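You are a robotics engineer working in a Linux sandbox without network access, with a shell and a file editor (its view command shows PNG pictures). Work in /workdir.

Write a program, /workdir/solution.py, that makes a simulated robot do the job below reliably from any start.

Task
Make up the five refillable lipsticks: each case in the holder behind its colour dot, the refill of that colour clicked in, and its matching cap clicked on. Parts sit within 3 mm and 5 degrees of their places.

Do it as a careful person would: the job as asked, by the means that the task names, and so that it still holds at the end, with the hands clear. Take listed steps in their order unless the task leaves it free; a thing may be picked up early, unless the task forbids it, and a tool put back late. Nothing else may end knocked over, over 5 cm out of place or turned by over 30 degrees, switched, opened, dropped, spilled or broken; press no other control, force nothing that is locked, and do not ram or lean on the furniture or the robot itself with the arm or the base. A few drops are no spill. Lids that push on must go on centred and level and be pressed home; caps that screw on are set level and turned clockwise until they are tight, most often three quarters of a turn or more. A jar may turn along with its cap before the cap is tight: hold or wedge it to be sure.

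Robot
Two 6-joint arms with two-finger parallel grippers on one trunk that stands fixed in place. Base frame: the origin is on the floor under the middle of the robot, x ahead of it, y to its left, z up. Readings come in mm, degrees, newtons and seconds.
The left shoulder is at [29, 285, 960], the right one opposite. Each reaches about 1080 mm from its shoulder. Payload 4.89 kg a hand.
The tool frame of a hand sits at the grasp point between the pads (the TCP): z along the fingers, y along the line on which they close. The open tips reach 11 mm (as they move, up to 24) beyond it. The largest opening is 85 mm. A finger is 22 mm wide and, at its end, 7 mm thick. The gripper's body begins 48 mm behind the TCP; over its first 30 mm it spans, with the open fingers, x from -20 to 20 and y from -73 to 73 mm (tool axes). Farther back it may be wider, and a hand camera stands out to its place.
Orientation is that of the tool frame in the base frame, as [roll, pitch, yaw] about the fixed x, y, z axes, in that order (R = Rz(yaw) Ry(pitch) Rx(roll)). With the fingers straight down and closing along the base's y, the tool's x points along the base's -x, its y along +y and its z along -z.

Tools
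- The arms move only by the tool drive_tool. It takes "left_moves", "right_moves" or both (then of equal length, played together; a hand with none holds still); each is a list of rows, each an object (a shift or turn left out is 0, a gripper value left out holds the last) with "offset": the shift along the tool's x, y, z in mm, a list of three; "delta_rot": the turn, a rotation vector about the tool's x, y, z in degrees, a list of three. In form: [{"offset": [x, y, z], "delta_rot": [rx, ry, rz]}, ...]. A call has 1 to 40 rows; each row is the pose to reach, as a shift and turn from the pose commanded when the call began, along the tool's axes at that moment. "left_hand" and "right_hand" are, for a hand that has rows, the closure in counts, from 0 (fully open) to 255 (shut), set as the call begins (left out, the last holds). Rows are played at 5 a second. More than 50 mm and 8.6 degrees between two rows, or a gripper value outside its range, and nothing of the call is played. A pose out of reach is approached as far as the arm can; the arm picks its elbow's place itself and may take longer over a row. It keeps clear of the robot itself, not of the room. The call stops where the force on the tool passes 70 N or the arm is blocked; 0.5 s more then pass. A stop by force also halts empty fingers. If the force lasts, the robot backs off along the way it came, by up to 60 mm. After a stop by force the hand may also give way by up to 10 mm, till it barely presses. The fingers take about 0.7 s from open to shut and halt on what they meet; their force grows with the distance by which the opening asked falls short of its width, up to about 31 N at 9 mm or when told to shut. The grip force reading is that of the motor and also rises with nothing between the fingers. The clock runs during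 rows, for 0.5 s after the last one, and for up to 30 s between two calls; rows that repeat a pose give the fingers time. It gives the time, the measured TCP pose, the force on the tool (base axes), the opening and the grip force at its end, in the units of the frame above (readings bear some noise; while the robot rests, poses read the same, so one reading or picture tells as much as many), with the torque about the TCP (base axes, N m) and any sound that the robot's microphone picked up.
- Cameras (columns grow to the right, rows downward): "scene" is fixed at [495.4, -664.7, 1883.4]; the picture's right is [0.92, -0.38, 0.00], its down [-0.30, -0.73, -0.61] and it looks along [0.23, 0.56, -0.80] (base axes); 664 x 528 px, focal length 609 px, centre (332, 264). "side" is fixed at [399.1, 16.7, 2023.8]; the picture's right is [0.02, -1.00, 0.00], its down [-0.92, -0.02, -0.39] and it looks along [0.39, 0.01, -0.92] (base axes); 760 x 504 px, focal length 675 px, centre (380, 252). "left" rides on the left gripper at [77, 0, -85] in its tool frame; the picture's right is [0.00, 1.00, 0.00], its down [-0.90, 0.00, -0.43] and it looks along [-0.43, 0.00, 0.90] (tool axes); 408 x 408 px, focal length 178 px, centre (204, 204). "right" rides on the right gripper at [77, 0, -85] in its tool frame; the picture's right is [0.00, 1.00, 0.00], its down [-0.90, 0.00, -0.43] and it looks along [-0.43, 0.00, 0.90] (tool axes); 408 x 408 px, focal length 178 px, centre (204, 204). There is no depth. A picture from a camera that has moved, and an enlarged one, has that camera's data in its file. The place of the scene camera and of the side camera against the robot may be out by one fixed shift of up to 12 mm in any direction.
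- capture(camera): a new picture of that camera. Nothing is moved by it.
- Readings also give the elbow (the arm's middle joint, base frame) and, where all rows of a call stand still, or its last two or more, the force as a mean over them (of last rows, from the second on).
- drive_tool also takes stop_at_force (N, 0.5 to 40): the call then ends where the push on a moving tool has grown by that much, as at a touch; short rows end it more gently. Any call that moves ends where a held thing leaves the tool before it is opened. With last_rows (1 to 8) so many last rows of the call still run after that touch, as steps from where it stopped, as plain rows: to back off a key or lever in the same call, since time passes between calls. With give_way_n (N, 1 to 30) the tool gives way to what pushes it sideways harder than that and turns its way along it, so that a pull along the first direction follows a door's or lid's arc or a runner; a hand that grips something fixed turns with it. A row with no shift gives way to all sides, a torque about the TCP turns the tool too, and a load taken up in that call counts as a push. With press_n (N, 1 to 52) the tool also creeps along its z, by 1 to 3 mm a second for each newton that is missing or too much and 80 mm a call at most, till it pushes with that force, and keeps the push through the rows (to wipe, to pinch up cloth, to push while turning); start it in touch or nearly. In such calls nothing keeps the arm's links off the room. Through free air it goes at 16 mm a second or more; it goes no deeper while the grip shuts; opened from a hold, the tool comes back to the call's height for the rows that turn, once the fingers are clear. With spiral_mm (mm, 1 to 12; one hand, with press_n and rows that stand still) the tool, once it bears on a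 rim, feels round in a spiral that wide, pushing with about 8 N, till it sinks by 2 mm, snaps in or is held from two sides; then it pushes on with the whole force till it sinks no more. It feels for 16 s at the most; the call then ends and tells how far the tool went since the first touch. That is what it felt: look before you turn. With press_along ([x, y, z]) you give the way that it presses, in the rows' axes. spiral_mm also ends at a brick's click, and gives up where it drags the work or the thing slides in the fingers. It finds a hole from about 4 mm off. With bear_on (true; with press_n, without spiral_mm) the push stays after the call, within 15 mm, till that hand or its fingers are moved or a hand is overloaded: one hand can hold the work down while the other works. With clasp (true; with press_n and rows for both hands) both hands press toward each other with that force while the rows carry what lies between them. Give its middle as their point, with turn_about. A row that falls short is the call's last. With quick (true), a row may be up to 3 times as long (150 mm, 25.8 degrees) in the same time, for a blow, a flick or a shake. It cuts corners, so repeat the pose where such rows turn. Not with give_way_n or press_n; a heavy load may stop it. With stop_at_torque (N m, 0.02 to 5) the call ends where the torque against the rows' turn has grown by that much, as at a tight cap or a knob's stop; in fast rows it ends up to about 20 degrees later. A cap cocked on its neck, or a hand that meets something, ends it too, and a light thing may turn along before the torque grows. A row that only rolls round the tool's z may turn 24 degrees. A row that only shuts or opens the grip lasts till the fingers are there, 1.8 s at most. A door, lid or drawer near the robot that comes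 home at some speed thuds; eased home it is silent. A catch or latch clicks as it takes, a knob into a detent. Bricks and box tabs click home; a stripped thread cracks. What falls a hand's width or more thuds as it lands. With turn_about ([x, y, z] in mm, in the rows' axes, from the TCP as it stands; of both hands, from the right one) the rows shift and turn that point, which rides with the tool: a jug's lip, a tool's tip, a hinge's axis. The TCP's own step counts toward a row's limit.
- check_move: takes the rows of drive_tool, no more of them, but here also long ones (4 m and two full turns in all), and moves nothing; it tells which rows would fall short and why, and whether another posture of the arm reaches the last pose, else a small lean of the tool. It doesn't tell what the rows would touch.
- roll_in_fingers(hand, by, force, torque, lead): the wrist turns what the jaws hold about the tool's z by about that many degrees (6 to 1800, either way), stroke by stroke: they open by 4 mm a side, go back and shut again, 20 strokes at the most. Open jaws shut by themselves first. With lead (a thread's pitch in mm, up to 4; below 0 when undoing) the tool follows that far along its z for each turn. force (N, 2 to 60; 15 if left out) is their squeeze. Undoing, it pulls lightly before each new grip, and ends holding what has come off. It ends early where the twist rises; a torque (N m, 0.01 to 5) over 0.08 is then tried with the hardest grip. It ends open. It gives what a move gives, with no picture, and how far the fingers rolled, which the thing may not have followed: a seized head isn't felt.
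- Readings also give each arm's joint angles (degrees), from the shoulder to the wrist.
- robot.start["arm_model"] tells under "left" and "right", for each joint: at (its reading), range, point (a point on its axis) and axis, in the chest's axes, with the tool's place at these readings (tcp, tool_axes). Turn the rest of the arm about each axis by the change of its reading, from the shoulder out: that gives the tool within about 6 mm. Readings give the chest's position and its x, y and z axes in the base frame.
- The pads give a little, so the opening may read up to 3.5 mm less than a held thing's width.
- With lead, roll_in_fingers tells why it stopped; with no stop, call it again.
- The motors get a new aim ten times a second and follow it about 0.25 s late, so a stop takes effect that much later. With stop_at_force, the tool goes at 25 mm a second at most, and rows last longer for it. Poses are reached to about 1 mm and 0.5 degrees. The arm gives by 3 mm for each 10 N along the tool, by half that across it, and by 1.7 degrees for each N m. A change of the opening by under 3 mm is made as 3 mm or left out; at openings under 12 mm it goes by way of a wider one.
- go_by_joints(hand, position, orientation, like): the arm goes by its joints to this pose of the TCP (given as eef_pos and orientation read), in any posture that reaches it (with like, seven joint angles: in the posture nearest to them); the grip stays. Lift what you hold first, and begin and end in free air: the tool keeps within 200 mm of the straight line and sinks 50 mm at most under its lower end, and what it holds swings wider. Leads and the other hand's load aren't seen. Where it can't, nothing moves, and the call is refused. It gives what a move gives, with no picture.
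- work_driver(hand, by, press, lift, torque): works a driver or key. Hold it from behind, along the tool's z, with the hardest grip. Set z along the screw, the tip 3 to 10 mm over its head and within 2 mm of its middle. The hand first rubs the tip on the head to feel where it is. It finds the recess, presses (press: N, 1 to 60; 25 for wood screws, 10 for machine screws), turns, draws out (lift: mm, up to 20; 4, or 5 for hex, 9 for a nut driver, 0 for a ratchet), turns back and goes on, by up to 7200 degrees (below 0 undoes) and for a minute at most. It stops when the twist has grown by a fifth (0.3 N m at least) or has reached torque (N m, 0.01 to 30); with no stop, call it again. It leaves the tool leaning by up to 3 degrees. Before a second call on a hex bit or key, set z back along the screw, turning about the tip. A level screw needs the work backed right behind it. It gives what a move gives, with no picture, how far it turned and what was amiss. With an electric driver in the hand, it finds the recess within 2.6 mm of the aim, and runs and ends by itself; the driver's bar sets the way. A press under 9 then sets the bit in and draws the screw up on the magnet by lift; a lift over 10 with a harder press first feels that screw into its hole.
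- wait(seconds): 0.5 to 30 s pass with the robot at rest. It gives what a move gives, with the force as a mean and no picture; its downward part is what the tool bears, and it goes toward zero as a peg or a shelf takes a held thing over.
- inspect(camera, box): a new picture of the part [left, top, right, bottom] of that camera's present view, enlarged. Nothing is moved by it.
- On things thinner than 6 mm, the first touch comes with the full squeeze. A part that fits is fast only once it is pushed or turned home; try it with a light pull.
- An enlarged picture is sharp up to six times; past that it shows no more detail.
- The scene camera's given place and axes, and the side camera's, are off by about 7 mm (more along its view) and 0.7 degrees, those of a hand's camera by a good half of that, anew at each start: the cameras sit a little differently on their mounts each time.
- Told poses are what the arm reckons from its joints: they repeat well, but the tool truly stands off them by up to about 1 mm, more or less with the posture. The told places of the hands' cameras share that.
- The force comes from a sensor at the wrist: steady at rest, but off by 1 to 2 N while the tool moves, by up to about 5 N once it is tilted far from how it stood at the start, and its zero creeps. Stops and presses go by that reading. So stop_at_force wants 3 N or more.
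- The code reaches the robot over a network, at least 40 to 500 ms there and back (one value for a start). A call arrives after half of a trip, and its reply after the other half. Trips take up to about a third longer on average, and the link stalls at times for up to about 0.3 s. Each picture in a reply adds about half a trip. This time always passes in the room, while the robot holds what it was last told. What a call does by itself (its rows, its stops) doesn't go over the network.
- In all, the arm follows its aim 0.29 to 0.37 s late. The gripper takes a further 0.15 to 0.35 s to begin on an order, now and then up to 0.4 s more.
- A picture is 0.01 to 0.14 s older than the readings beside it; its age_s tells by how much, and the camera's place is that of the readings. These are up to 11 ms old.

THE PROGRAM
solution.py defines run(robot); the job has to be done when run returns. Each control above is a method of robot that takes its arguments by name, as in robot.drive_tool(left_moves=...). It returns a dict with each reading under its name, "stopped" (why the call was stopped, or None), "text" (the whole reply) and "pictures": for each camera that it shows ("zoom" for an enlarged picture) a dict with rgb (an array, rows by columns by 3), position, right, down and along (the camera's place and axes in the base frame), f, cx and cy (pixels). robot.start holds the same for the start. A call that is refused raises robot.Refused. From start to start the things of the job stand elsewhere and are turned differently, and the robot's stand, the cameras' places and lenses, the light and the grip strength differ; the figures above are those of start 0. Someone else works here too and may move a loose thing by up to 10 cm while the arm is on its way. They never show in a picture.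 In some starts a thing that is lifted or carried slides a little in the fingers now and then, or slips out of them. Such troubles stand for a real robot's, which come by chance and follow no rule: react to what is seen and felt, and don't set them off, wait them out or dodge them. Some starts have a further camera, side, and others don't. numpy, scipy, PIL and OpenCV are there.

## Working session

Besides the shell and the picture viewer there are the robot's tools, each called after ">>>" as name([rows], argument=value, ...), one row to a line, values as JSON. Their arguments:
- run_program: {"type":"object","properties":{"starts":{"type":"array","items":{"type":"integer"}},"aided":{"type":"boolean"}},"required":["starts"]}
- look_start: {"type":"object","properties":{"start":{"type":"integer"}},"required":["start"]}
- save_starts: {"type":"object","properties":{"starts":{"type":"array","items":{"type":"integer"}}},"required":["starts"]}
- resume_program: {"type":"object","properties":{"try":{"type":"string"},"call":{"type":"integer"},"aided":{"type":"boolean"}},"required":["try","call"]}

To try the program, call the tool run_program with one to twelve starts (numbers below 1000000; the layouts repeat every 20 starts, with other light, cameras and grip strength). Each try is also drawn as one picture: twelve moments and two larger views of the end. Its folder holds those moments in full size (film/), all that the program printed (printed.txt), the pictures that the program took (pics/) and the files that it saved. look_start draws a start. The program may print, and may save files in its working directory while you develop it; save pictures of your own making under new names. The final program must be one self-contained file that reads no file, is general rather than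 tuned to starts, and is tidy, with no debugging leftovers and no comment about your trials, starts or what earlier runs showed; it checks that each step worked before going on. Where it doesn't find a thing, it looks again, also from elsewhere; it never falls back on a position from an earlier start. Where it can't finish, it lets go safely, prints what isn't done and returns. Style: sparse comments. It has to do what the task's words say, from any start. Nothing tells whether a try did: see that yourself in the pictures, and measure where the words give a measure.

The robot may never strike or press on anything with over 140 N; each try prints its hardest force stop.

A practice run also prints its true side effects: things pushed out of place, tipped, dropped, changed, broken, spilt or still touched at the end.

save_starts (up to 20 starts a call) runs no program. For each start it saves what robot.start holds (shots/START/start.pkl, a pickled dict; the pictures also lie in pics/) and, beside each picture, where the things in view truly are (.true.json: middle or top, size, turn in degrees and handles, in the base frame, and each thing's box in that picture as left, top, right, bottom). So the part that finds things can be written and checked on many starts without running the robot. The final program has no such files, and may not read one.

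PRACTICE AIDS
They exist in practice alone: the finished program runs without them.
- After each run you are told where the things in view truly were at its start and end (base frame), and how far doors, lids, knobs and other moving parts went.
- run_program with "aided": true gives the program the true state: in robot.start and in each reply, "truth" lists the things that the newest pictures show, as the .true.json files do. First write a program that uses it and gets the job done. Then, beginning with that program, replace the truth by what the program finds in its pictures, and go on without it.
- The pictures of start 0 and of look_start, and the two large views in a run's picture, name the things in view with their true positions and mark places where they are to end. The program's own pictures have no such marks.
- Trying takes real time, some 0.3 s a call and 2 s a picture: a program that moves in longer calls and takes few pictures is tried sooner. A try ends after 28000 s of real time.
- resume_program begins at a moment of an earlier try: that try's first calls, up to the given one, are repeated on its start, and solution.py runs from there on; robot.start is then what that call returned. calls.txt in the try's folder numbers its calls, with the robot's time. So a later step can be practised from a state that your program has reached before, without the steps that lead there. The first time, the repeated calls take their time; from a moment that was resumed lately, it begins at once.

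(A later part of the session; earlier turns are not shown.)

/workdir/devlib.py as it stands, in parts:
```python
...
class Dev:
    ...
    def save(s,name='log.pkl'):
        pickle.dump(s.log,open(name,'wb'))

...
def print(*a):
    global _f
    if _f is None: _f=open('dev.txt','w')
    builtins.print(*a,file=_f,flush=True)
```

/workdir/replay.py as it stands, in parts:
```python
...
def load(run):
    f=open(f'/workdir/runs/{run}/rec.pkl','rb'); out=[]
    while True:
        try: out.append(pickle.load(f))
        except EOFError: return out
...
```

>>> run_program(starts=[1012,1013,1014,1015,1016,1017,1018,1019,1020,1021,1022,1023])

```text
start 1012: the program ran to its end; ended at 556 s after 291 calls; force stops 0; side effects: none; picture: runs/031_start1012/film.png
truly, at the start (base frame, mm): red lipstick case middle [667.0, 257.0, 786.0], turned -102.0 degrees; pink lipstick case middle [661.0, 161.0, 786.0], turned 114.0 degrees; orange lipstick case middle [679.0, 383.0, 786.0], turned -62.0 degrees; purple lipstick case middle [667.0, 203.0, 786.0], turned -81.0 degrees; brown lipstick case middle [667.0, 311.0, 786.0], turned -74.0 degrees; red lipstick refill middle [685.0, -323.0, 801.0], turned -90.0 degrees; pink lipstick refill middle [729.0, -179.0, 801.0], turned -90.0 degrees; orange lipstick refill middle [729.0, -371.0, 801.0], turned -90.0 degrees; purple lipstick refill middle [729.0, -275.0, 801.0], turned -90.0 degrees; brown lipstick refill middle [685.0, -227.0, 801.0], turned -90.0 degrees; red lipstick cap middle [747.0, 149.0, 794.0], turned -80.0 degrees; pink lipstick cap middle [747.0, 311.0, 794.0], turned -86.0 degrees; orange lipstick cap middle [745.0, 216.0, 780.0], turned -132.0 degrees; purple lipstick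 cap middle [747.0, 365.0, 794.0], turned -98.0 degrees; brown lipstick cap middle [747.0, 257.0, 794.0], turned -104.0 degrees; lipstick kit board middle [707.0, -10.0, 773.0], turned -90.0 degrees
truly, at the end (base frame, mm): red lipstick case middle [713.0, 81.0, 798.0], turned -90.0 degrees; pink lipstick case middle [713.0, 36.0, 798.0], turned -180.0 degrees; orange lipstick case middle [713.0, -10.0, 798.0], turned -90.0 degrees; purple lipstick case middle [713.0, -56.0, 798.0], turned -90.0 degrees; brown lipstick case middle [712.0, -102.0, 798.0], turned -90.0 degrees; red lipstick refill middle [713.0, 81.0, 826.0], turned -90.0 degrees; pink lipstick refill middle [713.0, 36.0, 826.0], turned -90.0 degrees; orange lipstick refill middle [713.0, -10.0, 826.0], turned -90.0 degrees; purple lipstick refill middle [713.0, -56.0, 826.0], turned -91.0 degrees; brown lipstick refill middle [712.0, -102.0, 826.0], turned -90.0 degrees; red lipstick cap middle [713.0, 81.0, 841.0], turned -90.0 degrees; pink lipstick cap middle [713.0, 36.0, 841.0], turned -90.0 degrees; orange lipstick cap middle [713.0, -10.0, 841.0], turned 180.0 degrees; purple lipstick cap middle [713.0, -56.0, 841.0], turned -90.0 degrees; brown lipstick cap middle [712.0, -102.0, 841.0], turned -90.0 degrees; clear plastic bag middle [506.0, 702.0, 773.0]
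Trouble: the red case was not gripped
All five lipsticks are made up.

start 1013: the program ran to its end; ended at 552 s after 292 calls; force stops 0; side effects: none; picture: runs/031_start1013/film.png
truly, at the start (base frame, mm): red lipstick case middle [717.0, 307.0, 786.0], turned -102.0 degrees; pink lipstick case middle [717.0, 199.0, 786.0], turned -95.0 degrees; orange lipstick case middle [717.0, 415.0, 786.0], turned -88.0 degrees; purple lipstick case middle [717.0, 253.0, 786.0], turned -81.0 degrees; brown lipstick case middle [717.0, 361.0, 786.0], turned -74.0 degrees; red lipstick refill middle [735.0, -273.0, 801.0], turned -90.0 degrees; pink lipstick refill middle [779.0, -129.0, 801.0], turned -90.0 degrees; orange lipstick refill middle [779.0, -321.0, 801.0], turned -90.0 degrees; purple lipstick refill middle [779.0, -225.0, 801.0], turned -90.0 degrees; brown lipstick refill middle [735.0, -177.0, 801.0], turned -90.0 degrees; red lipstick cap middle [782.0, 200.0, 780.0], turned -168.0 degrees; pink lipstick cap middle [797.0, 361.0, 794.0], turned -86.0 degrees; orange lipstick cap middle [781.0, 255.0, 780.0], turned -144.0 degrees; purple lipstick cap middle [797.0, 415.0, 794.0], turned -98.0 degrees; brown lipstick cap middle [797.0, 307.0, 794.0], turned -104.0 degrees; lipstick kit board middle [757.0, 40.0, 773.0], turned -90.0 degrees
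truly, at the end (base frame, mm): red lipstick case middle [763.0, 131.0, 798.0], turned -90.0 degrees; pink lipstick case middle [763.0, 85.0, 798.0], turned -90.0 degrees; orange lipstick case middle [763.0, 39.0, 798.0], turned -90.0 degrees; purple lipstick case middle [763.0, -7.0, 798.0], turned -90.0 degrees; brown lipstick case middle [763.0, -53.0, 798.0], turned -90.0 degrees; red lipstick refill middle [763.0, 131.0, 826.0], turned -90.0 degrees; pink lipstick refill middle [763.0, 85.0, 826.0], turned -90.0 degrees; orange lipstick refill middle [763.0, 39.0, 826.0], turned -89.0 degrees; purple lipstick refill middle [763.0, -7.0, 826.0], turned -90.0 degrees; brown lipstick refill middle [763.0, -53.0, 826.0], turned -90.0 degrees; red lipstick cap middle [763.0, 131.0, 841.0], turned -180.0 degrees; pink lipstick cap middle [763.0, 85.0, 841.0], turned -90.0 degrees; orange lipstick cap middle [763.0, 39.0, 841.0], turned -180.0 degrees; purple lipstick cap middle [763.0, -7.0, 841.0], turned -90.0 degrees; brown lipstick cap middle [763.0, -53.0, 841.0], turned -90.0 degrees; clear plastic bag middle [556.0, 752.0, 773.0]
All five lipsticks are made up.

start 1014: the program ran to its end; ended at 823 s after 340 calls; force stops 0; side effects: none; picture: runs/031_start1014/film.png
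truly, at the start (base frame, mm): red lipstick case middle [817.0, 157.0, 786.0], turned -102.0 degrees; pink lipstick case middle [817.0, 49.0, 786.0], turned -95.0 degrees; orange lipstick case middle [817.0, 265.0, 786.0], turned -88.0 degrees; purple lipstick case middle [817.0, 103.0, 786.0], turned -81.0 degrees; brown lipstick case middle [817.0, 211.0, 786.0], turned -74.0 degrees; red lipstick refill middle [835.0, -423.0, 801.0], turned -90.0 degrees; pink lipstick refill middle [879.0, -279.0, 801.0], turned -90.0 degrees; orange lipstick refill middle [879.0, -471.0, 801.0], turned -90.0 degrees; purple lipstick refill middle [879.0, -375.0, 801.0], turned -90.0 degrees; brown lipstick refill middle [835.0, -327.0, 801.0], turned -90.0 degrees; red lipstick cap middle [897.0, 49.0, 794.0], turned -80.0 degrees; pink lipstick cap middle [894.0, 220.0, 780.0], turned -169.0 degrees; orange lipstick cap middle [897.0, 103.0, 794.0], turned -92.0 degrees; purple lipstick cap middle [897.0, 265.0, 794.0], turned -98.0 degrees; brown lipstick cap middle [897.0, 157.0, 794.0], turned -104.0 degrees; clear plastic bag middle [656.0, 602.0, 773.0]
truly, at the end (base frame, mm): red lipstick case middle [863.0, -19.0, 798.0], turned -90.0 degrees; pink lipstick case middle [863.0, -64.0, 798.0], turned -90.0 degrees; orange lipstick case middle [863.0, -111.0, 798.0], turned -90.0 degrees; purple lipstick case middle [863.0, -156.0, 798.0], turned -90.0 degrees; brown lipstick case middle [863.0, -203.0, 798.0], turned -90.0 degrees; red lipstick refill middle [863.0, -19.0, 826.0], turned -90.0 degrees; pink lipstick refill middle [863.0, -64.0, 826.0], turned -90.0 degrees; orange lipstick refill middle [863.0, -111.0, 826.0], turned -90.0 degrees; purple lipstick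 refill middle [863.0, -156.0, 826.0], turned -90.0 degrees; brown lipstick refill middle [863.0, -203.0, 826.0], turned -90.0 degrees; red lipstick cap middle [863.0, -19.0, 841.0], turned -90.0 degrees; pink lipstick cap middle [863.0, -64.0, 841.0], turned 90.0 degrees; orange lipstick cap middle [863.0, -111.0, 841.0], turned -90.0 degrees; purple lipstick cap middle [863.0, -156.0, 841.0], turned -90.0 degrees; brown lipstick cap middle [863.0, -203.0, 841.0], turned -89.0 degrees; clear plastic bag middle [656.0, 602.0, 773.0]
Trouble: the pink cap was not gripped
All five lipsticks are made up.

start 1015: the program ran to its end; ended at 661 s after 304 calls; force stops 0; side effects: none; picture: runs/031_start1015/film.png
truly, at the start (base frame, mm): red lipstick case middle [767.0, 257.0, 786.0], turned -102.0 degrees; pink lipstick case middle [767.0, 149.0, 786.0], turned -95.0 degrees; orange lipstick case middle [767.0, 365.0, 786.0], turned -88.0 degrees; purple lipstick case middle [767.0, 203.0, 786.0], turned -81.0 degrees; brown lipstick case middle [767.0, 311.0, 786.0], turned -74.0 degrees; red lipstick refill middle [785.0, -323.0, 801.0], turned -90.0 degrees; pink lipstick refill middle [829.0, -179.0, 801.0], turned -90.0 degrees; orange lipstick refill middle [829.0, -371.0, 801.0], turned -90.0 degrees; purple lipstick refill middle [829.0, -275.0, 801.0], turned -90.0 degrees; brown lipstick refill middle [785.0, -227.0, 801.0], turned -90.0 degrees; red lipstick cap middle [831.0, 151.0, 780.0], turned -169.0 degrees; pink lipstick cap middle [847.0, 311.0, 794.0], turned -86.0 degrees; orange lipstick cap middle [831.0, 202.0, 780.0], turned -145.0 degrees; purple lipstick cap middle [831.0, 349.0, 780.0], turned -138.0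 degrees; brown lipstick cap middle [847.0, 257.0, 794.0], turned -104.0 degrees; side hook middle [974.0, 225.0, 815.0], turned 108.0 degrees
truly, at the end (base frame, mm): red lipstick case middle [813.0, 82.0, 798.0], turned -90.0 degrees; pink lipstick case middle [813.0, 36.0, 798.0], turned -90.0 degrees; orange lipstick case middle [813.0, -10.0, 798.0], turned -90.0 degrees; purple lipstick case middle [813.0, -56.0, 798.0], turned -90.0 degrees; brown lipstick case middle [812.0, -102.0, 798.0], turned -90.0 degrees; red lipstick refill middle [813.0, 82.0, 826.0], turned -89.0 degrees; pink lipstick refill middle [813.0, 36.0, 826.0], turned -91.0 degrees; orange lipstick refill middle [813.0, -10.0, 826.0], turned -90.0 degrees; purple lipstick refill middle [813.0, -56.0, 826.0], turned -90.0 degrees; brown lipstick refill middle [812.0, -102.0, 826.0], turned -90.0 degrees; red lipstick cap middle [813.0, 82.0, 841.0], turned -180.0 degrees; pink lipstick cap middle [813.0, 36.0, 841.0], turned -90.0 degrees; orange lipstick cap middle [813.0, -10.0, 841.0], turned 180.0 degrees; purple lipstick cap middle [813.0, -56.0, 841.0], turned -180.0 degrees; brown lipstick cap middle [812.0, -102.0, 841.0], turned -90.0 degrees; clear plastic bag middle [606.0, 702.0, 773.0]
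All five lipsticks are made up.

start 1016: the program ran to its end; ended at 741 s after 344 calls; force stops 0; side effects: none; picture: runs/031_start1016/film.png
truly, at the start (base frame, mm): red lipstick case middle [817.0, 207.0, 786.0], turned -102.0 degrees; pink lipstick case middle [817.0, 99.0, 786.0], turned -95.0 degrees; orange lipstick case middle [817.0, 315.0, 786.0], turned -88.0 degrees; purple lipstick case middle [817.0, 153.0, 786.0], turned -81.0 degrees; brown lipstick case middle [817.0, 261.0, 786.0], turned -74.0 degrees; red lipstick refill middle [835.0, -373.0, 801.0], turned -90.0 degrees; pink lipstick refill middle [879.0, -229.0, 801.0], turned -90.0 degrees; orange lipstick refill middle [879.0, -421.0, 801.0], turned -90.0 degrees; purple lipstick refill middle [879.0, -325.0, 801.0], turned -90.0 degrees; brown lipstick refill middle [835.0, -277.0, 801.0], turned -90.0 degrees; red lipstick cap middle [897.0, 99.0, 794.0], turned -80.0 degrees; pink lipstick cap middle [897.0, 261.0, 794.0], turned -86.0 degrees; orange lipstick cap middle [897.0, 153.0, 794.0], turned -92.0 degrees; purple lipstick cap middle [880.0, 301.0, 780.0], turned -135.0 degrees; brown lipstick cap middle [897.0, 207.0, 794.0], turned -104.0 degrees; lipstick kit board middle [857.0, -60.0, 773.0], turned -90.0 degrees
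truly, at the end (base frame, mm): red lipstick case middle [863.0, 32.0, 798.0], turned -90.0 degrees; pink lipstick case middle [862.0, -15.0, 798.0], turned -90.0 degrees; orange lipstick case middle [863.0, -60.0, 798.0], turned -90.0 degrees; purple lipstick case middle [863.0, -106.0, 798.0], turned -91.0 degrees; brown lipstick case middle [863.0, -152.0, 798.0], turned -90.0 degrees; red lipstick refill middle [863.0, 32.0, 826.0], turned -90.0 degrees; pink lipstick refill middle [862.0, -15.0, 826.0], turned -91.0 degrees; orange lipstick refill middle [863.0, -60.0, 826.0], turned -90.0 degrees; purple lipstick refill middle [863.0, -106.0, 826.0], turned -90.0 degrees; brown lipstick refill middle [863.0, -152.0, 826.0], turned -90.0 degrees; red lipstick cap middle [863.0, 32.0, 841.0], turned -90.0 degrees; pink lipstick cap middle [862.0, -15.0, 841.0], turned 0.0 degrees; orange lipstick cap middle [863.0, -60.0, 841.0], turned -90.0 degrees; purple lipstick cap middle [863.0, -106.0, 841.0], turned 180.0 degrees; brown lipstick cap middle [863.0, -152.0, 841.0], turned 180.0 degrees; clear plastic bag middle [656.0, 652.0, 773.0]
Trouble: the brown cap left the fingers
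Trouble: the brown cap left the fingers
All five lipsticks are made up.

start 1017: the program ran to its end; ended at 627 s after 291 calls; force stops 0; side effects: none; picture: runs/031_start1017/film.png
truly, at the start (base frame, mm): red lipstick case middle [817.0, 357.0, 786.0], turned -102.0 degrees; pink lipstick case middle [817.0, 249.0, 786.0], turned -95.0 degrees; orange lipstick case middle [817.0, 465.0, 786.0], turned -88.0 degrees; purple lipstick case middle [831.0, 306.0, 786.0], turned 104.0 degrees; brown lipstick case middle [817.0, 411.0, 786.0], turned -74.0 degrees; red lipstick refill middle [835.0, -223.0, 801.0], turned -90.0 degrees; pink lipstick refill middle [879.0, -79.0, 801.0], turned -90.0 degrees; orange lipstick refill middle [879.0, -271.0, 801.0], turned -90.0 degrees; purple lipstick refill middle [879.0, -175.0, 801.0], turned -90.0 degrees; brown lipstick refill middle [835.0, -127.0, 801.0], turned -90.0 degrees; red lipstick cap middle [897.0, 249.0, 794.0], turned -80.0 degrees; pink lipstick cap middle [897.0, 411.0, 794.0], turned -86.0 degrees; orange lipstick cap middle [897.0, 303.0, 794.0], turned -92.0 degrees; purple lipstick cap middle [897.0, 465.0, 794.0], turned -98.0 degrees; brown lipstick cap middle [901.0, 369.0, 780.0], turned -149.0 degrees
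truly, at the end (base frame, mm): red lipstick case middle [863.0, 182.0, 798.0], turned -90.0 degrees; pink lipstick case middle [863.0, 136.0, 798.0], turned -90.0 degrees; orange lipstick case middle [863.0, 90.0, 798.0], turned -90.0 degrees; purple lipstick case middle [862.0, 43.0, 798.0], turned 90.0 degrees; brown lipstick case middle [863.0, -2.0, 798.0], turned -90.0 degrees; red lipstick refill middle [863.0, 182.0, 826.0], turned -90.0 degrees; pink lipstick refill middle [863.0, 136.0, 826.0], turned -90.0 degrees; orange lipstick refill middle [863.0, 90.0, 826.0], turned -90.0 degrees; purple lipstick refill middle [862.0, 43.0, 826.0], turned -90.0 degrees; brown lipstick refill middle [863.0, -2.0, 826.0], turned -89.0 degrees; red lipstick cap middle [863.0, 182.0, 841.0], turned -90.0 degrees; pink lipstick cap middle [863.0, 136.0, 841.0], turned -90.0 degrees; orange lipstick cap middle [863.0, 90.0, 841.0], turned -90.0 degrees; purple lipstick cap middle [862.0, 43.0, 841.0], turned -90.0 degrees; brown lipstick cap middle [863.0, -2.0, 841.0], turned 180.0 degrees
All five lipsticks are made up.

start 1018: the program ran to its end; ended at 590 s after 304 calls; force stops 0; side effects: none; picture: runs/031_start1018/film.png
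truly, at the start (base frame, mm): red lipstick case middle [717.0, 307.0, 786.0], turned -102.0 degrees; pink lipstick case middle [717.0, 199.0, 786.0], turned -95.0 degrees; orange lipstick case middle [717.0, 415.0, 786.0], turned -88.0 degrees; purple lipstick case middle [717.0, 253.0, 786.0], turned -81.0 degrees; brown lipstick case middle [717.0, 361.0, 786.0], turned -74.0 degrees; red lipstick refill middle [735.0, -273.0, 801.0], turned -90.0 degrees; pink lipstick refill middle [779.0, -129.0, 801.0], turned -90.0 degrees; orange lipstick refill middle [779.0, -321.0, 801.0], turned -90.0 degrees; purple lipstick refill middle [779.0, -225.0, 801.0], turned -90.0 degrees; brown lipstick refill middle [735.0, -177.0, 801.0], turned -90.0 degrees; red lipstick cap middle [797.0, 199.0, 794.0], turned -80.0 degrees; pink lipstick cap middle [797.0, 361.0, 794.0], turned -86.0 degrees; orange lipstick cap middle [797.0, 253.0, 794.0], turned -92.0 degrees; purple lipstick cap middle [797.0, 415.0, 794.0], turned -98.0 degrees; brown lipstick cap middle [809.0, 293.0, 780.0], turned -159.0 degrees; side hook middle [924.0, 275.0, 815.0], turned 108.0 degrees
truly, at the end (base frame, mm): red lipstick case middle [762.0, 131.0, 798.0], turned -90.0 degrees; pink lipstick case middle [763.0, 86.0, 798.0], turned -90.0 degrees; orange lipstick case middle [763.0, 39.0, 798.0], turned -90.0 degrees; purple lipstick case middle [763.0, -7.0, 798.0], turned -90.0 degrees; brown lipstick case middle [763.0, -53.0, 798.0], turned -90.0 degrees; red lipstick refill middle [762.0, 131.0, 826.0], turned -89.0 degrees; pink lipstick refill middle [763.0, 86.0, 826.0], turned -90.0 degrees; orange lipstick refill middle [763.0, 39.0, 826.0], turned -90.0 degrees; purple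 lipstick refill middle [763.0, -7.0, 826.0], turned -90.0 degrees; brown lipstick refill middle [763.0, -53.0, 826.0], turned -90.0 degrees; red lipstick cap middle [762.0, 131.0, 841.0], turned -90.0 degrees; pink lipstick cap middle [763.0, 86.0, 841.0], turned -90.0 degrees; orange lipstick cap middle [763.0, 39.0, 841.0], turned -90.0 degrees; purple lipstick cap middle [763.0, -7.0, 841.0], turned -90.0 degrees; brown lipstick cap middle [763.0, -53.0, 841.0], turned -180.0 degrees; clear plastic bag middle [556.0, 752.0, 773.0]
Trouble: the red case was not gripped
Trouble: the purple case left the fingers
All five lipsticks are made up.

start 1019: the program ran to its end; ended at 618 s after 290 calls; force stops 0; side effects: none; picture: runs/031_start1019/film.png
truly, at the start (base frame, mm): red lipstick case middle [667.0, 357.0, 786.0], turned -102.0 degrees; pink lipstick case middle [664.0, 260.0, 786.0], turned 103.0 degrees; orange lipstick case middle [667.0, 465.0, 786.0], turned -88.0 degrees; purple lipstick case middle [667.0, 303.0, 786.0], turned -81.0 degrees; brown lipstick case middle [658.0, 409.0, 786.0], turned 125.0 degrees; red lipstick refill middle [685.0, -223.0, 801.0], turned -90.0 degrees; pink lipstick refill middle [729.0, -79.0, 801.0], turned -90.0 degrees; orange lipstick refill middle [729.0, -271.0, 801.0], turned -90.0 degrees; purple lipstick refill middle [729.0, -175.0, 801.0], turned -90.0 degrees; brown lipstick refill middle [685.0, -127.0, 801.0], turned -90.0 degrees; red lipstick cap middle [747.0, 249.0, 794.0], turned -80.0 degrees; pink lipstick cap middle [737.0, 403.0, 780.0], turned -156.0 degrees; orange lipstick cap middle [747.0, 303.0, 794.0], turned -92.0 degrees; purple lipstick cap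 middle [728.0, 481.0, 780.0], turned 67.0 degrees; brown lipstick cap middle [747.0, 357.0, 794.0], turned -104.0 degrees; slim lipstick cap middle [886.0, -193.0, 828.0], turned 170.0 degrees
truly, at the end (base frame, mm): red lipstick case middle [713.0, 182.0, 798.0], turned -90.0 degrees; pink lipstick case middle [713.0, 136.0, 798.0], turned 180.0 degrees; orange lipstick case middle [713.0, 89.0, 798.0], turned -90.0 degrees; purple lipstick case middle [713.0, 44.0, 798.0], turned -90.0 degrees; brown lipstick case middle [713.0, -3.0, 798.0], turned 90.0 degrees; red lipstick refill middle [713.0, 182.0, 826.0], turned -90.0 degrees; pink lipstick refill middle [713.0, 136.0, 826.0], turned -90.0 degrees; orange lipstick refill middle [713.0, 89.0, 826.0], turned -90.0 degrees; purple lipstick refill middle [713.0, 44.0, 826.0], turned -90.0 degrees; brown lipstick refill middle [713.0, -3.0, 826.0], turned -90.0 degrees; red lipstick cap middle [713.0, 182.0, 841.0], turned -90.0 degrees; pink lipstick cap middle [713.0, 136.0, 841.0], turned 0.0 degrees; orange lipstick cap middle [713.0, 89.0, 841.0], turned -90.0 degrees; purple lipstick cap middle [713.0, 44.0, 841.0], turned 180.0 degrees; brown lipstick cap middle [713.0, -3.0, 841.0], turned 180.0 degrees
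All five lipsticks are made up.

start 1020: the program ran to its end; ended at 571 s after 280 calls; force stops 0; side effects: none; picture: runs/031_start1020/film.png
truly, at the start (base frame, mm): red lipstick case middle [767.0, 207.0, 786.0], turned -102.0 degrees; pink lipstick case middle [767.0, 99.0, 786.0], turned -95.0 degrees; orange lipstick case middle [767.0, 315.0, 786.0], turned -88.0 degrees; purple lipstick case middle [776.0, 146.0, 786.0], turned 11.0 degrees; brown lipstick case middle [767.0, 261.0, 786.0], turned -74.0 degrees; red lipstick refill middle [785.0, -373.0, 801.0], turned -90.0 degrees; pink lipstick refill middle [829.0, -229.0, 801.0], turned -90.0 degrees; orange lipstick refill middle [829.0, -421.0, 801.0], turned -90.0 degrees; purple lipstick refill middle [829.0, -325.0, 801.0], turned -90.0 degrees; brown lipstick refill middle [785.0, -277.0, 801.0], turned -90.0 degrees; red lipstick cap middle [847.0, 99.0, 794.0], turned -80.0 degrees; pink lipstick cap middle [847.0, 261.0, 794.0], turned -86.0 degrees; orange lipstick cap middle [847.0, 153.0, 794.0], turned -92.0 degrees; purple lipstick cap middle [851.0, 300.0, 780.0], turned -138.0 degrees; brown lipstick cap middle [847.0, 207.0, 794.0], turned -104.0 degrees; lipstick kit board middle [807.0, -60.0, 773.0], turned -90.0 degrees
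truly, at the end (base frame, mm): red lipstick case middle [813.0, 31.0, 798.0], turned -90.0 degrees; pink lipstick case middle [813.0, -15.0, 798.0], turned -90.0 degrees; orange lipstick case middle [813.0, -61.0, 798.0], turned -90.0 degrees; purple lipstick case middle [813.0, -106.0, 798.0], turned 0.0 degrees; brown lipstick case middle [812.0, -153.0, 798.0], turned -90.0 degrees; red lipstick refill middle [813.0, 31.0, 826.0], turned -90.0 degrees; pink lipstick refill middle [813.0, -15.0, 826.0], turned -89.0 degrees; orange lipstick refill middle [813.0, -61.0, 826.0], turned -90.0 degrees; purple lipstick refill middle [813.0, -106.0, 826.0], turned -89.0 degrees; brown lipstick refill middle [812.0, -153.0, 826.0], turned -90.0 degrees; red lipstick cap middle [813.0, 31.0, 841.0], turned -90.0 degrees; pink lipstick cap middle [813.0, -15.0, 841.0], turned -90.0 degrees; orange lipstick cap middle [813.0, -61.0, 841.0], turned -90.0 degrees; purple lipstick cap middle [813.0, -106.0, 841.0], turned -180.0 degrees; brown lipstick cap middle [812.0, -153.0, 841.0], turned -90.0 degrees; clear plastic bag middle [606.0, 652.0, 773.0]
All five lipsticks are made up.

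start 1021: the program ran to its end; ended at 519 s after 265 calls; force stops 0; side effects: none; picture: runs/031_start1021/film.png
truly, at the start (base frame, mm): red lipstick case middle [717.0, 307.0, 786.0], turned -102.0 degrees; pink lipstick case middle [717.0, 199.0, 786.0], turned -95.0 degrees; orange lipstick case middle [717.0, 415.0, 786.0], turned -88.0 degrees; purple lipstick case middle [717.0, 253.0, 786.0], turned -81.0 degrees; brown lipstick case middle [717.0, 361.0, 786.0], turned -74.0 degrees; red lipstick refill middle [735.0, -273.0, 801.0], turned -90.0 degrees; pink lipstick refill middle [779.0, -129.0, 801.0], turned -90.0 degrees; orange lipstick refill middle [779.0, -321.0, 801.0], turned -90.0 degrees; purple lipstick refill middle [779.0, -225.0, 801.0], turned -90.0 degrees; brown lipstick refill middle [735.0, -177.0, 801.0], turned -90.0 degrees; red lipstick cap middle [797.0, 199.0, 794.0], turned -80.0 degrees; pink lipstick cap middle [797.0, 361.0, 794.0], turned -86.0 degrees; orange lipstick cap middle [797.0, 253.0, 794.0], turned -92.0 degrees; purple lipstick cap middle [797.0, 415.0, 794.0], turned -98.0 degrees; brown lipstick cap middle [797.0, 307.0, 794.0], turned -104.0 degrees; side hook middle [924.0, 275.0, 815.0], turned 108.0 degrees
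truly, at the end (base frame, mm): red lipstick case middle [764.0, 130.0, 798.0], turned -90.0 degrees; pink lipstick case middle [763.0, 85.0, 798.0], turned -90.0 degrees; orange lipstick case middle [763.0, 39.0, 798.0], turned -90.0 degrees; purple lipstick case middle [763.0, -8.0, 798.0], turned -90.0 degrees; brown lipstick case middle [763.0, -53.0, 798.0], turned -90.0 degrees; red lipstick refill middle [764.0, 130.0, 826.0], turned -95.0 degrees; pink lipstick refill middle [763.0, 85.0, 826.0], turned -90.0 degrees; orange lipstick refill middle [763.0, 39.0, 826.0], turned -90.0 degrees; purple lipstick refill middle [763.0, -8.0, 826.0], turned -90.0 degrees; brown lipstick refill middle [763.0, -53.0, 826.0], turned -90.0 degrees; red lipstick cap middle [764.0, 130.0, 841.0], turned -90.0 degrees; pink lipstick cap middle [763.0, 85.0, 841.0], turned -90.0 degrees; orange lipstick cap middle [763.0, 39.0, 841.0], turned -90.0 degrees; purple lipstick cap middle [763.0, -8.0, 841.0], turned -90.0 degrees; brown lipstick cap middle [763.0, -53.0, 841.0], turned -91.0 degrees; clear plastic bag middle [556.0, 752.0, 773.0]
All five lipsticks are made up.

start 1022: the program ran to its end; ended at 537 s after 267 calls; force stops 0; side effects: none; picture: runs/031_start1022/film.png
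truly, at the start (base frame, mm): red lipstick case middle [767.0, 257.0, 786.0], turned -102.0 degrees; pink lipstick case middle [767.0, 149.0, 786.0], turned -95.0 degrees; orange lipstick case middle [767.0, 365.0, 786.0], turned -88.0 degrees; purple lipstick case middle [767.0, 203.0, 786.0], turned -81.0 degrees; brown lipstick case middle [780.0, 300.0, 786.0], turned 92.0 degrees; red lipstick refill middle [785.0, -323.0, 801.0], turned -90.0 degrees; pink lipstick refill middle [829.0, -179.0, 801.0], turned -90.0 degrees; orange lipstick refill middle [829.0, -371.0, 801.0], turned -90.0 degrees; purple lipstick refill middle [829.0, -275.0, 801.0], turned -90.0 degrees; brown lipstick refill middle [785.0, -227.0, 801.0], turned -90.0 degrees; red lipstick cap middle [847.0, 149.0, 794.0], turned -80.0 degrees; pink lipstick cap middle [847.0, 311.0, 794.0], turned -86.0 degrees; orange lipstick cap middle [847.0, 203.0, 794.0], turned -92.0 degrees; purple lipstick cap middle [847.0, 365.0, 794.0], turned -98.0 degrees; brown lipstick cap middle [847.0, 257.0, 794.0], turned -104.0 degrees; lipstick kit board middle [807.0, -10.0, 773.0], turned -90.0 degrees
truly, at the end (base frame, mm): red lipstick case middle [814.0, 79.0, 798.0], turned 180.0 degrees; pink lipstick case middle [814.0, 33.0, 798.0], turned -91.0 degrees; orange lipstick case middle [813.0, -12.0, 798.0], turned -90.0 degrees; purple lipstick case middle [813.0, -59.0, 798.0], turned -90.0 degrees; brown lipstick case middle [812.0, -105.0, 798.0], turned 90.0 degrees; red lipstick refill middle [814.0, 79.0, 826.0], turned -90.0 degrees; pink lipstick refill middle [814.0, 33.0, 826.0], turned -91.0 degrees; orange lipstick refill middle [813.0, -12.0, 826.0], turned -90.0 degrees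; purple lipstick refill middle [813.0, -59.0, 826.0], turned -90.0 degrees; brown lipstick refill middle [812.0, -105.0, 826.0], turned -90.0 degrees; red lipstick cap middle [814.0, 79.0, 841.0], turned -91.0 degrees; pink lipstick cap middle [814.0, 33.0, 841.0], turned -90.0 degrees; orange lipstick cap middle [813.0, -12.0, 841.0], turned -90.0 degrees; purple lipstick cap middle [813.0, -59.0, 841.0], turned -90.0 degrees; brown lipstick cap middle [812.0, -105.0, 841.0], turned -91.0 degrees; clear plastic bag middle [606.0, 702.0, 773.0]
All five lipsticks are made up.

start 1023: the program ran to its end; ended at 724 s after 291 calls; force stops 0; side effects: none; picture: runs/031_start1023/film.png
truly, at the start (base frame, mm): red lipstick case middle [767.0, 207.0, 786.0], turned -102.0 degrees; pink lipstick case middle [764.0, 86.0, 786.0], turned 6.0 degrees; orange lipstick case middle [767.0, 315.0, 786.0], turned -88.0 degrees; purple lipstick case middle [753.0, 168.0, 786.0], turned 86.0 degrees; brown lipstick case middle [767.0, 261.0, 786.0], turned -74.0 degrees; red lipstick refill middle [785.0, -373.0, 801.0], turned -90.0 degrees; pink lipstick refill middle [829.0, -229.0, 801.0], turned -90.0 degrees; orange lipstick refill middle [829.0, -421.0, 801.0], turned -90.0 degrees; purple lipstick refill middle [829.0, -325.0, 801.0], turned -90.0 degrees; brown lipstick refill middle [785.0, -277.0, 801.0], turned -90.0 degrees; red lipstick cap middle [847.0, 99.0, 794.0], turned -80.0 degrees; pink lipstick cap middle [847.0, 261.0, 794.0], turned -86.0 degrees; orange lipstick cap middle [847.0, 153.0, 794.0], turned -92.0 degrees; purple lipstick cap middle [833.0, 320.0, 780.0], turned 150.0 degrees; brown lipstick cap middle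 [847.0, 207.0, 794.0], turned -104.0 degrees; lipstick kit board middle [807.0, -60.0, 773.0], turned -90.0 degrees
truly, at the end (base frame, mm): red lipstick case middle [813.0, 32.0, 798.0], turned 180.0 degrees; pink lipstick case middle [813.0, -14.0, 798.0], turned 90.0 degrees; orange lipstick case middle [813.0, -61.0, 798.0], turned -90.0 degrees; purple lipstick case middle [813.0, -106.0, 798.0], turned 90.0 degrees; brown lipstick case middle [813.0, -153.0, 798.0], turned -90.0 degrees; red lipstick refill middle [813.0, 32.0, 826.0], turned -91.0 degrees; pink lipstick refill middle [813.0, -14.0, 826.0], turned -90.0 degrees; orange lipstick refill middle [813.0, -61.0, 826.0], turned -90.0 degrees; purple lipstick refill middle [813.0, -106.0, 826.0], turned -90.0 degrees; brown lipstick refill middle [813.0, -153.0, 826.0], turned -90.0 degrees; red lipstick cap middle [813.0, 32.0, 841.0], turned -90.0 degrees; pink lipstick cap middle [813.0, -14.0, 841.0], turned -90.0 degrees; orange lipstick cap middle [813.0, -61.0, 841.0], turned -90.0 degrees; purple lipstick cap middle [813.0, -106.0, 841.0], turned 179.0 degrees; brown lipstick cap middle [813.0, -153.0, 841.0], turned -90.0 degrees; clear plastic bag middle [606.0, 652.0, 773.0]
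All five lipsticks are made up.
```

```bash
cd /workdir; python3 - <<'E'
import json,glob,numpy as np,os
from PIL import Image,ImageDraw
r='runs/031_start1022'
calls=[l.split() for l in open(r+'/calls.txt')]
ins=[c for c in calls if c[3]=='inspect']
pics=sorted(glob.glob(r+'/pics/*_zoom.json'))
print(len(ins),len(pics))
last=None
for c,p in list(zip(ins,pics))[20:]:
    d=json.load(open(p)); n=int(c[0])
    dur=[round(float(calls[k][1])-float(calls[k-1][1]),1) for k in range(last or n-1,n-1)]
    print(n,os.path.basename(p)[:3],np.round(d['position']).astype(int).tolist(),dur); last=n
w=400; runs=[1012,1014,1016,1018,1021,1022]
o=Image.new('RGB',(3*w,2*w))
for k,s in enumerate(runs):
    i=Image.open(sorted(glob.glob(f'runs/031_start{s}/pics/*_zoom.png'))[-1]).convert('RGB').resize((w,w))
    ImageDraw.Draw(i).text((5,5),str(s),fill=(255,0,0)); o.paste(i,(k%3*w,k//3*w))
o.save('v/b.png')
E
```

```text
68 68
47 060 [686, 358, 995] []
49 063 [750, 181, 954] [7.4]
55 071 [736, 81, 948] [1.2, 5.4, 1.5, 1.4, 4.0]
62 079 [737, 78, 963] [1.3, 2.0, 18.3, 1.4, 1.5, 1.4]
64 081 [691, 155, 953] [1.6]
70 089 [738, 33, 949] [1.3, 5.3, 1.3, 1.4, 2.7]
76 096 [737, 35, 963] [1.3, 3.3, 1.4, 1.7, 1.4]
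78 098 [691, 362, 954] [2.7]
84 105 [737, -13, 946] [1.2, 5.4, 1.5, 1.3, 4.4]
90 112 [737, -11, 962] [1.3, 3.1, 1.3, 1.8, 1.3]
92 114 [691, 188, 953] [2.3]
98 121 [736, -59, 948] [1.2, 5.3, 1.4, 1.3, 3.6]
104 128 [736, -57, 963] [1.2, 3.4, 1.3, 2.2, 1.3]
106 130 [686, 296, 938] [2.9]
112 137 [718, -104, 934] [1.2, 5.4, 1.5, 1.3, 4.6]
118 144 [719, -104, 948] [1.3, 3.3, 1.3, 1.8, 1.3]
121 147 [688, -327, 948] [4.7, 2.6]
127 154 [718, 76, 960] [1.2, 5.3, 1.4, 1.3, 4.8]
133 161 [718, 76, 962] [1.3, 4.4, 1.7, 1.8, 1.3]
135 163 [752, -194, 963] [2.7]
141 170 [736, 19, 974] [1.2, 5.4, 1.7, 1.4, 2.9]
147 177 [736, 21, 975] [1.3, 3.9, 1.8, 1.7, 1.4]
149 179 [750, -372, 962] [3.3]
155 186 [734, -13, 974] [1.2, 5.3, 1.6, 1.3, 4.4]
161 192 [735, -12, 977] [1.2, 4.4, 1.8, 1.8, 1.3]
163 194 [750, -276, 963] [2.4]
169 201 [734, -59, 976] [1.3, 5.3, 1.4, 1.3, 2.5]
175 207 [734, -57, 977] [1.3, 3.9, 1.8, 2.2, 1.3]
177 210 [707, -239, 962] [2.4]
183 216 [734, -116, 976] [1.2, 5.4, 1.3, 1.3, 2.0]
189 223 [734, -115, 978] [1.3, 4.0, 1.7, 1.7, 1.4]
192 226 [772, 134, 958] [3.3, 3.2]
198 233 [739, 79, 1016] [1.3, 5.3, 1.4, 1.3, 2.2]
204 239 [738, 80, 993] [1.2, 6.4, 1.7, 1.8, 1.3]
206 241 [772, 304, 957] [3.2]
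212 248 [737, 33, 1014] [2.1, 5.4, 1.3, 1.3, 4.2]
218 254 [738, 34, 993] [1.3, 6.3, 1.8, 1.7, 1.3]
220 257 [771, 205, 957] [2.3]
226 263 [737, -12, 1015] [1.3, 5.3, 1.3, 1.4, 3.8]
232 270 [738, -11, 992] [1.2, 6.5, 1.7, 1.8, 1.3]
234 272 [771, 374, 957] [3.3]
240 278 [737, -58, 1016] [1.2, 5.3, 1.6, 1.5, 4.9]
246 285 [737, -56, 992] [1.2, 6.2, 1.7, 2.2, 1.4]
248 287 [757, 279, 943] [3.3]
254 293 [717, -104, 1001] [1.2, 5.4, 1.3, 1.4, 4.7]
260 300 [719, -103, 977] [1.2, 6.2, 1.7, 2.6, 1.3]
263 303 [626, -15, 1032] [4.0, 3.2]
265 305 [676, -17, 991] [1.5]
```

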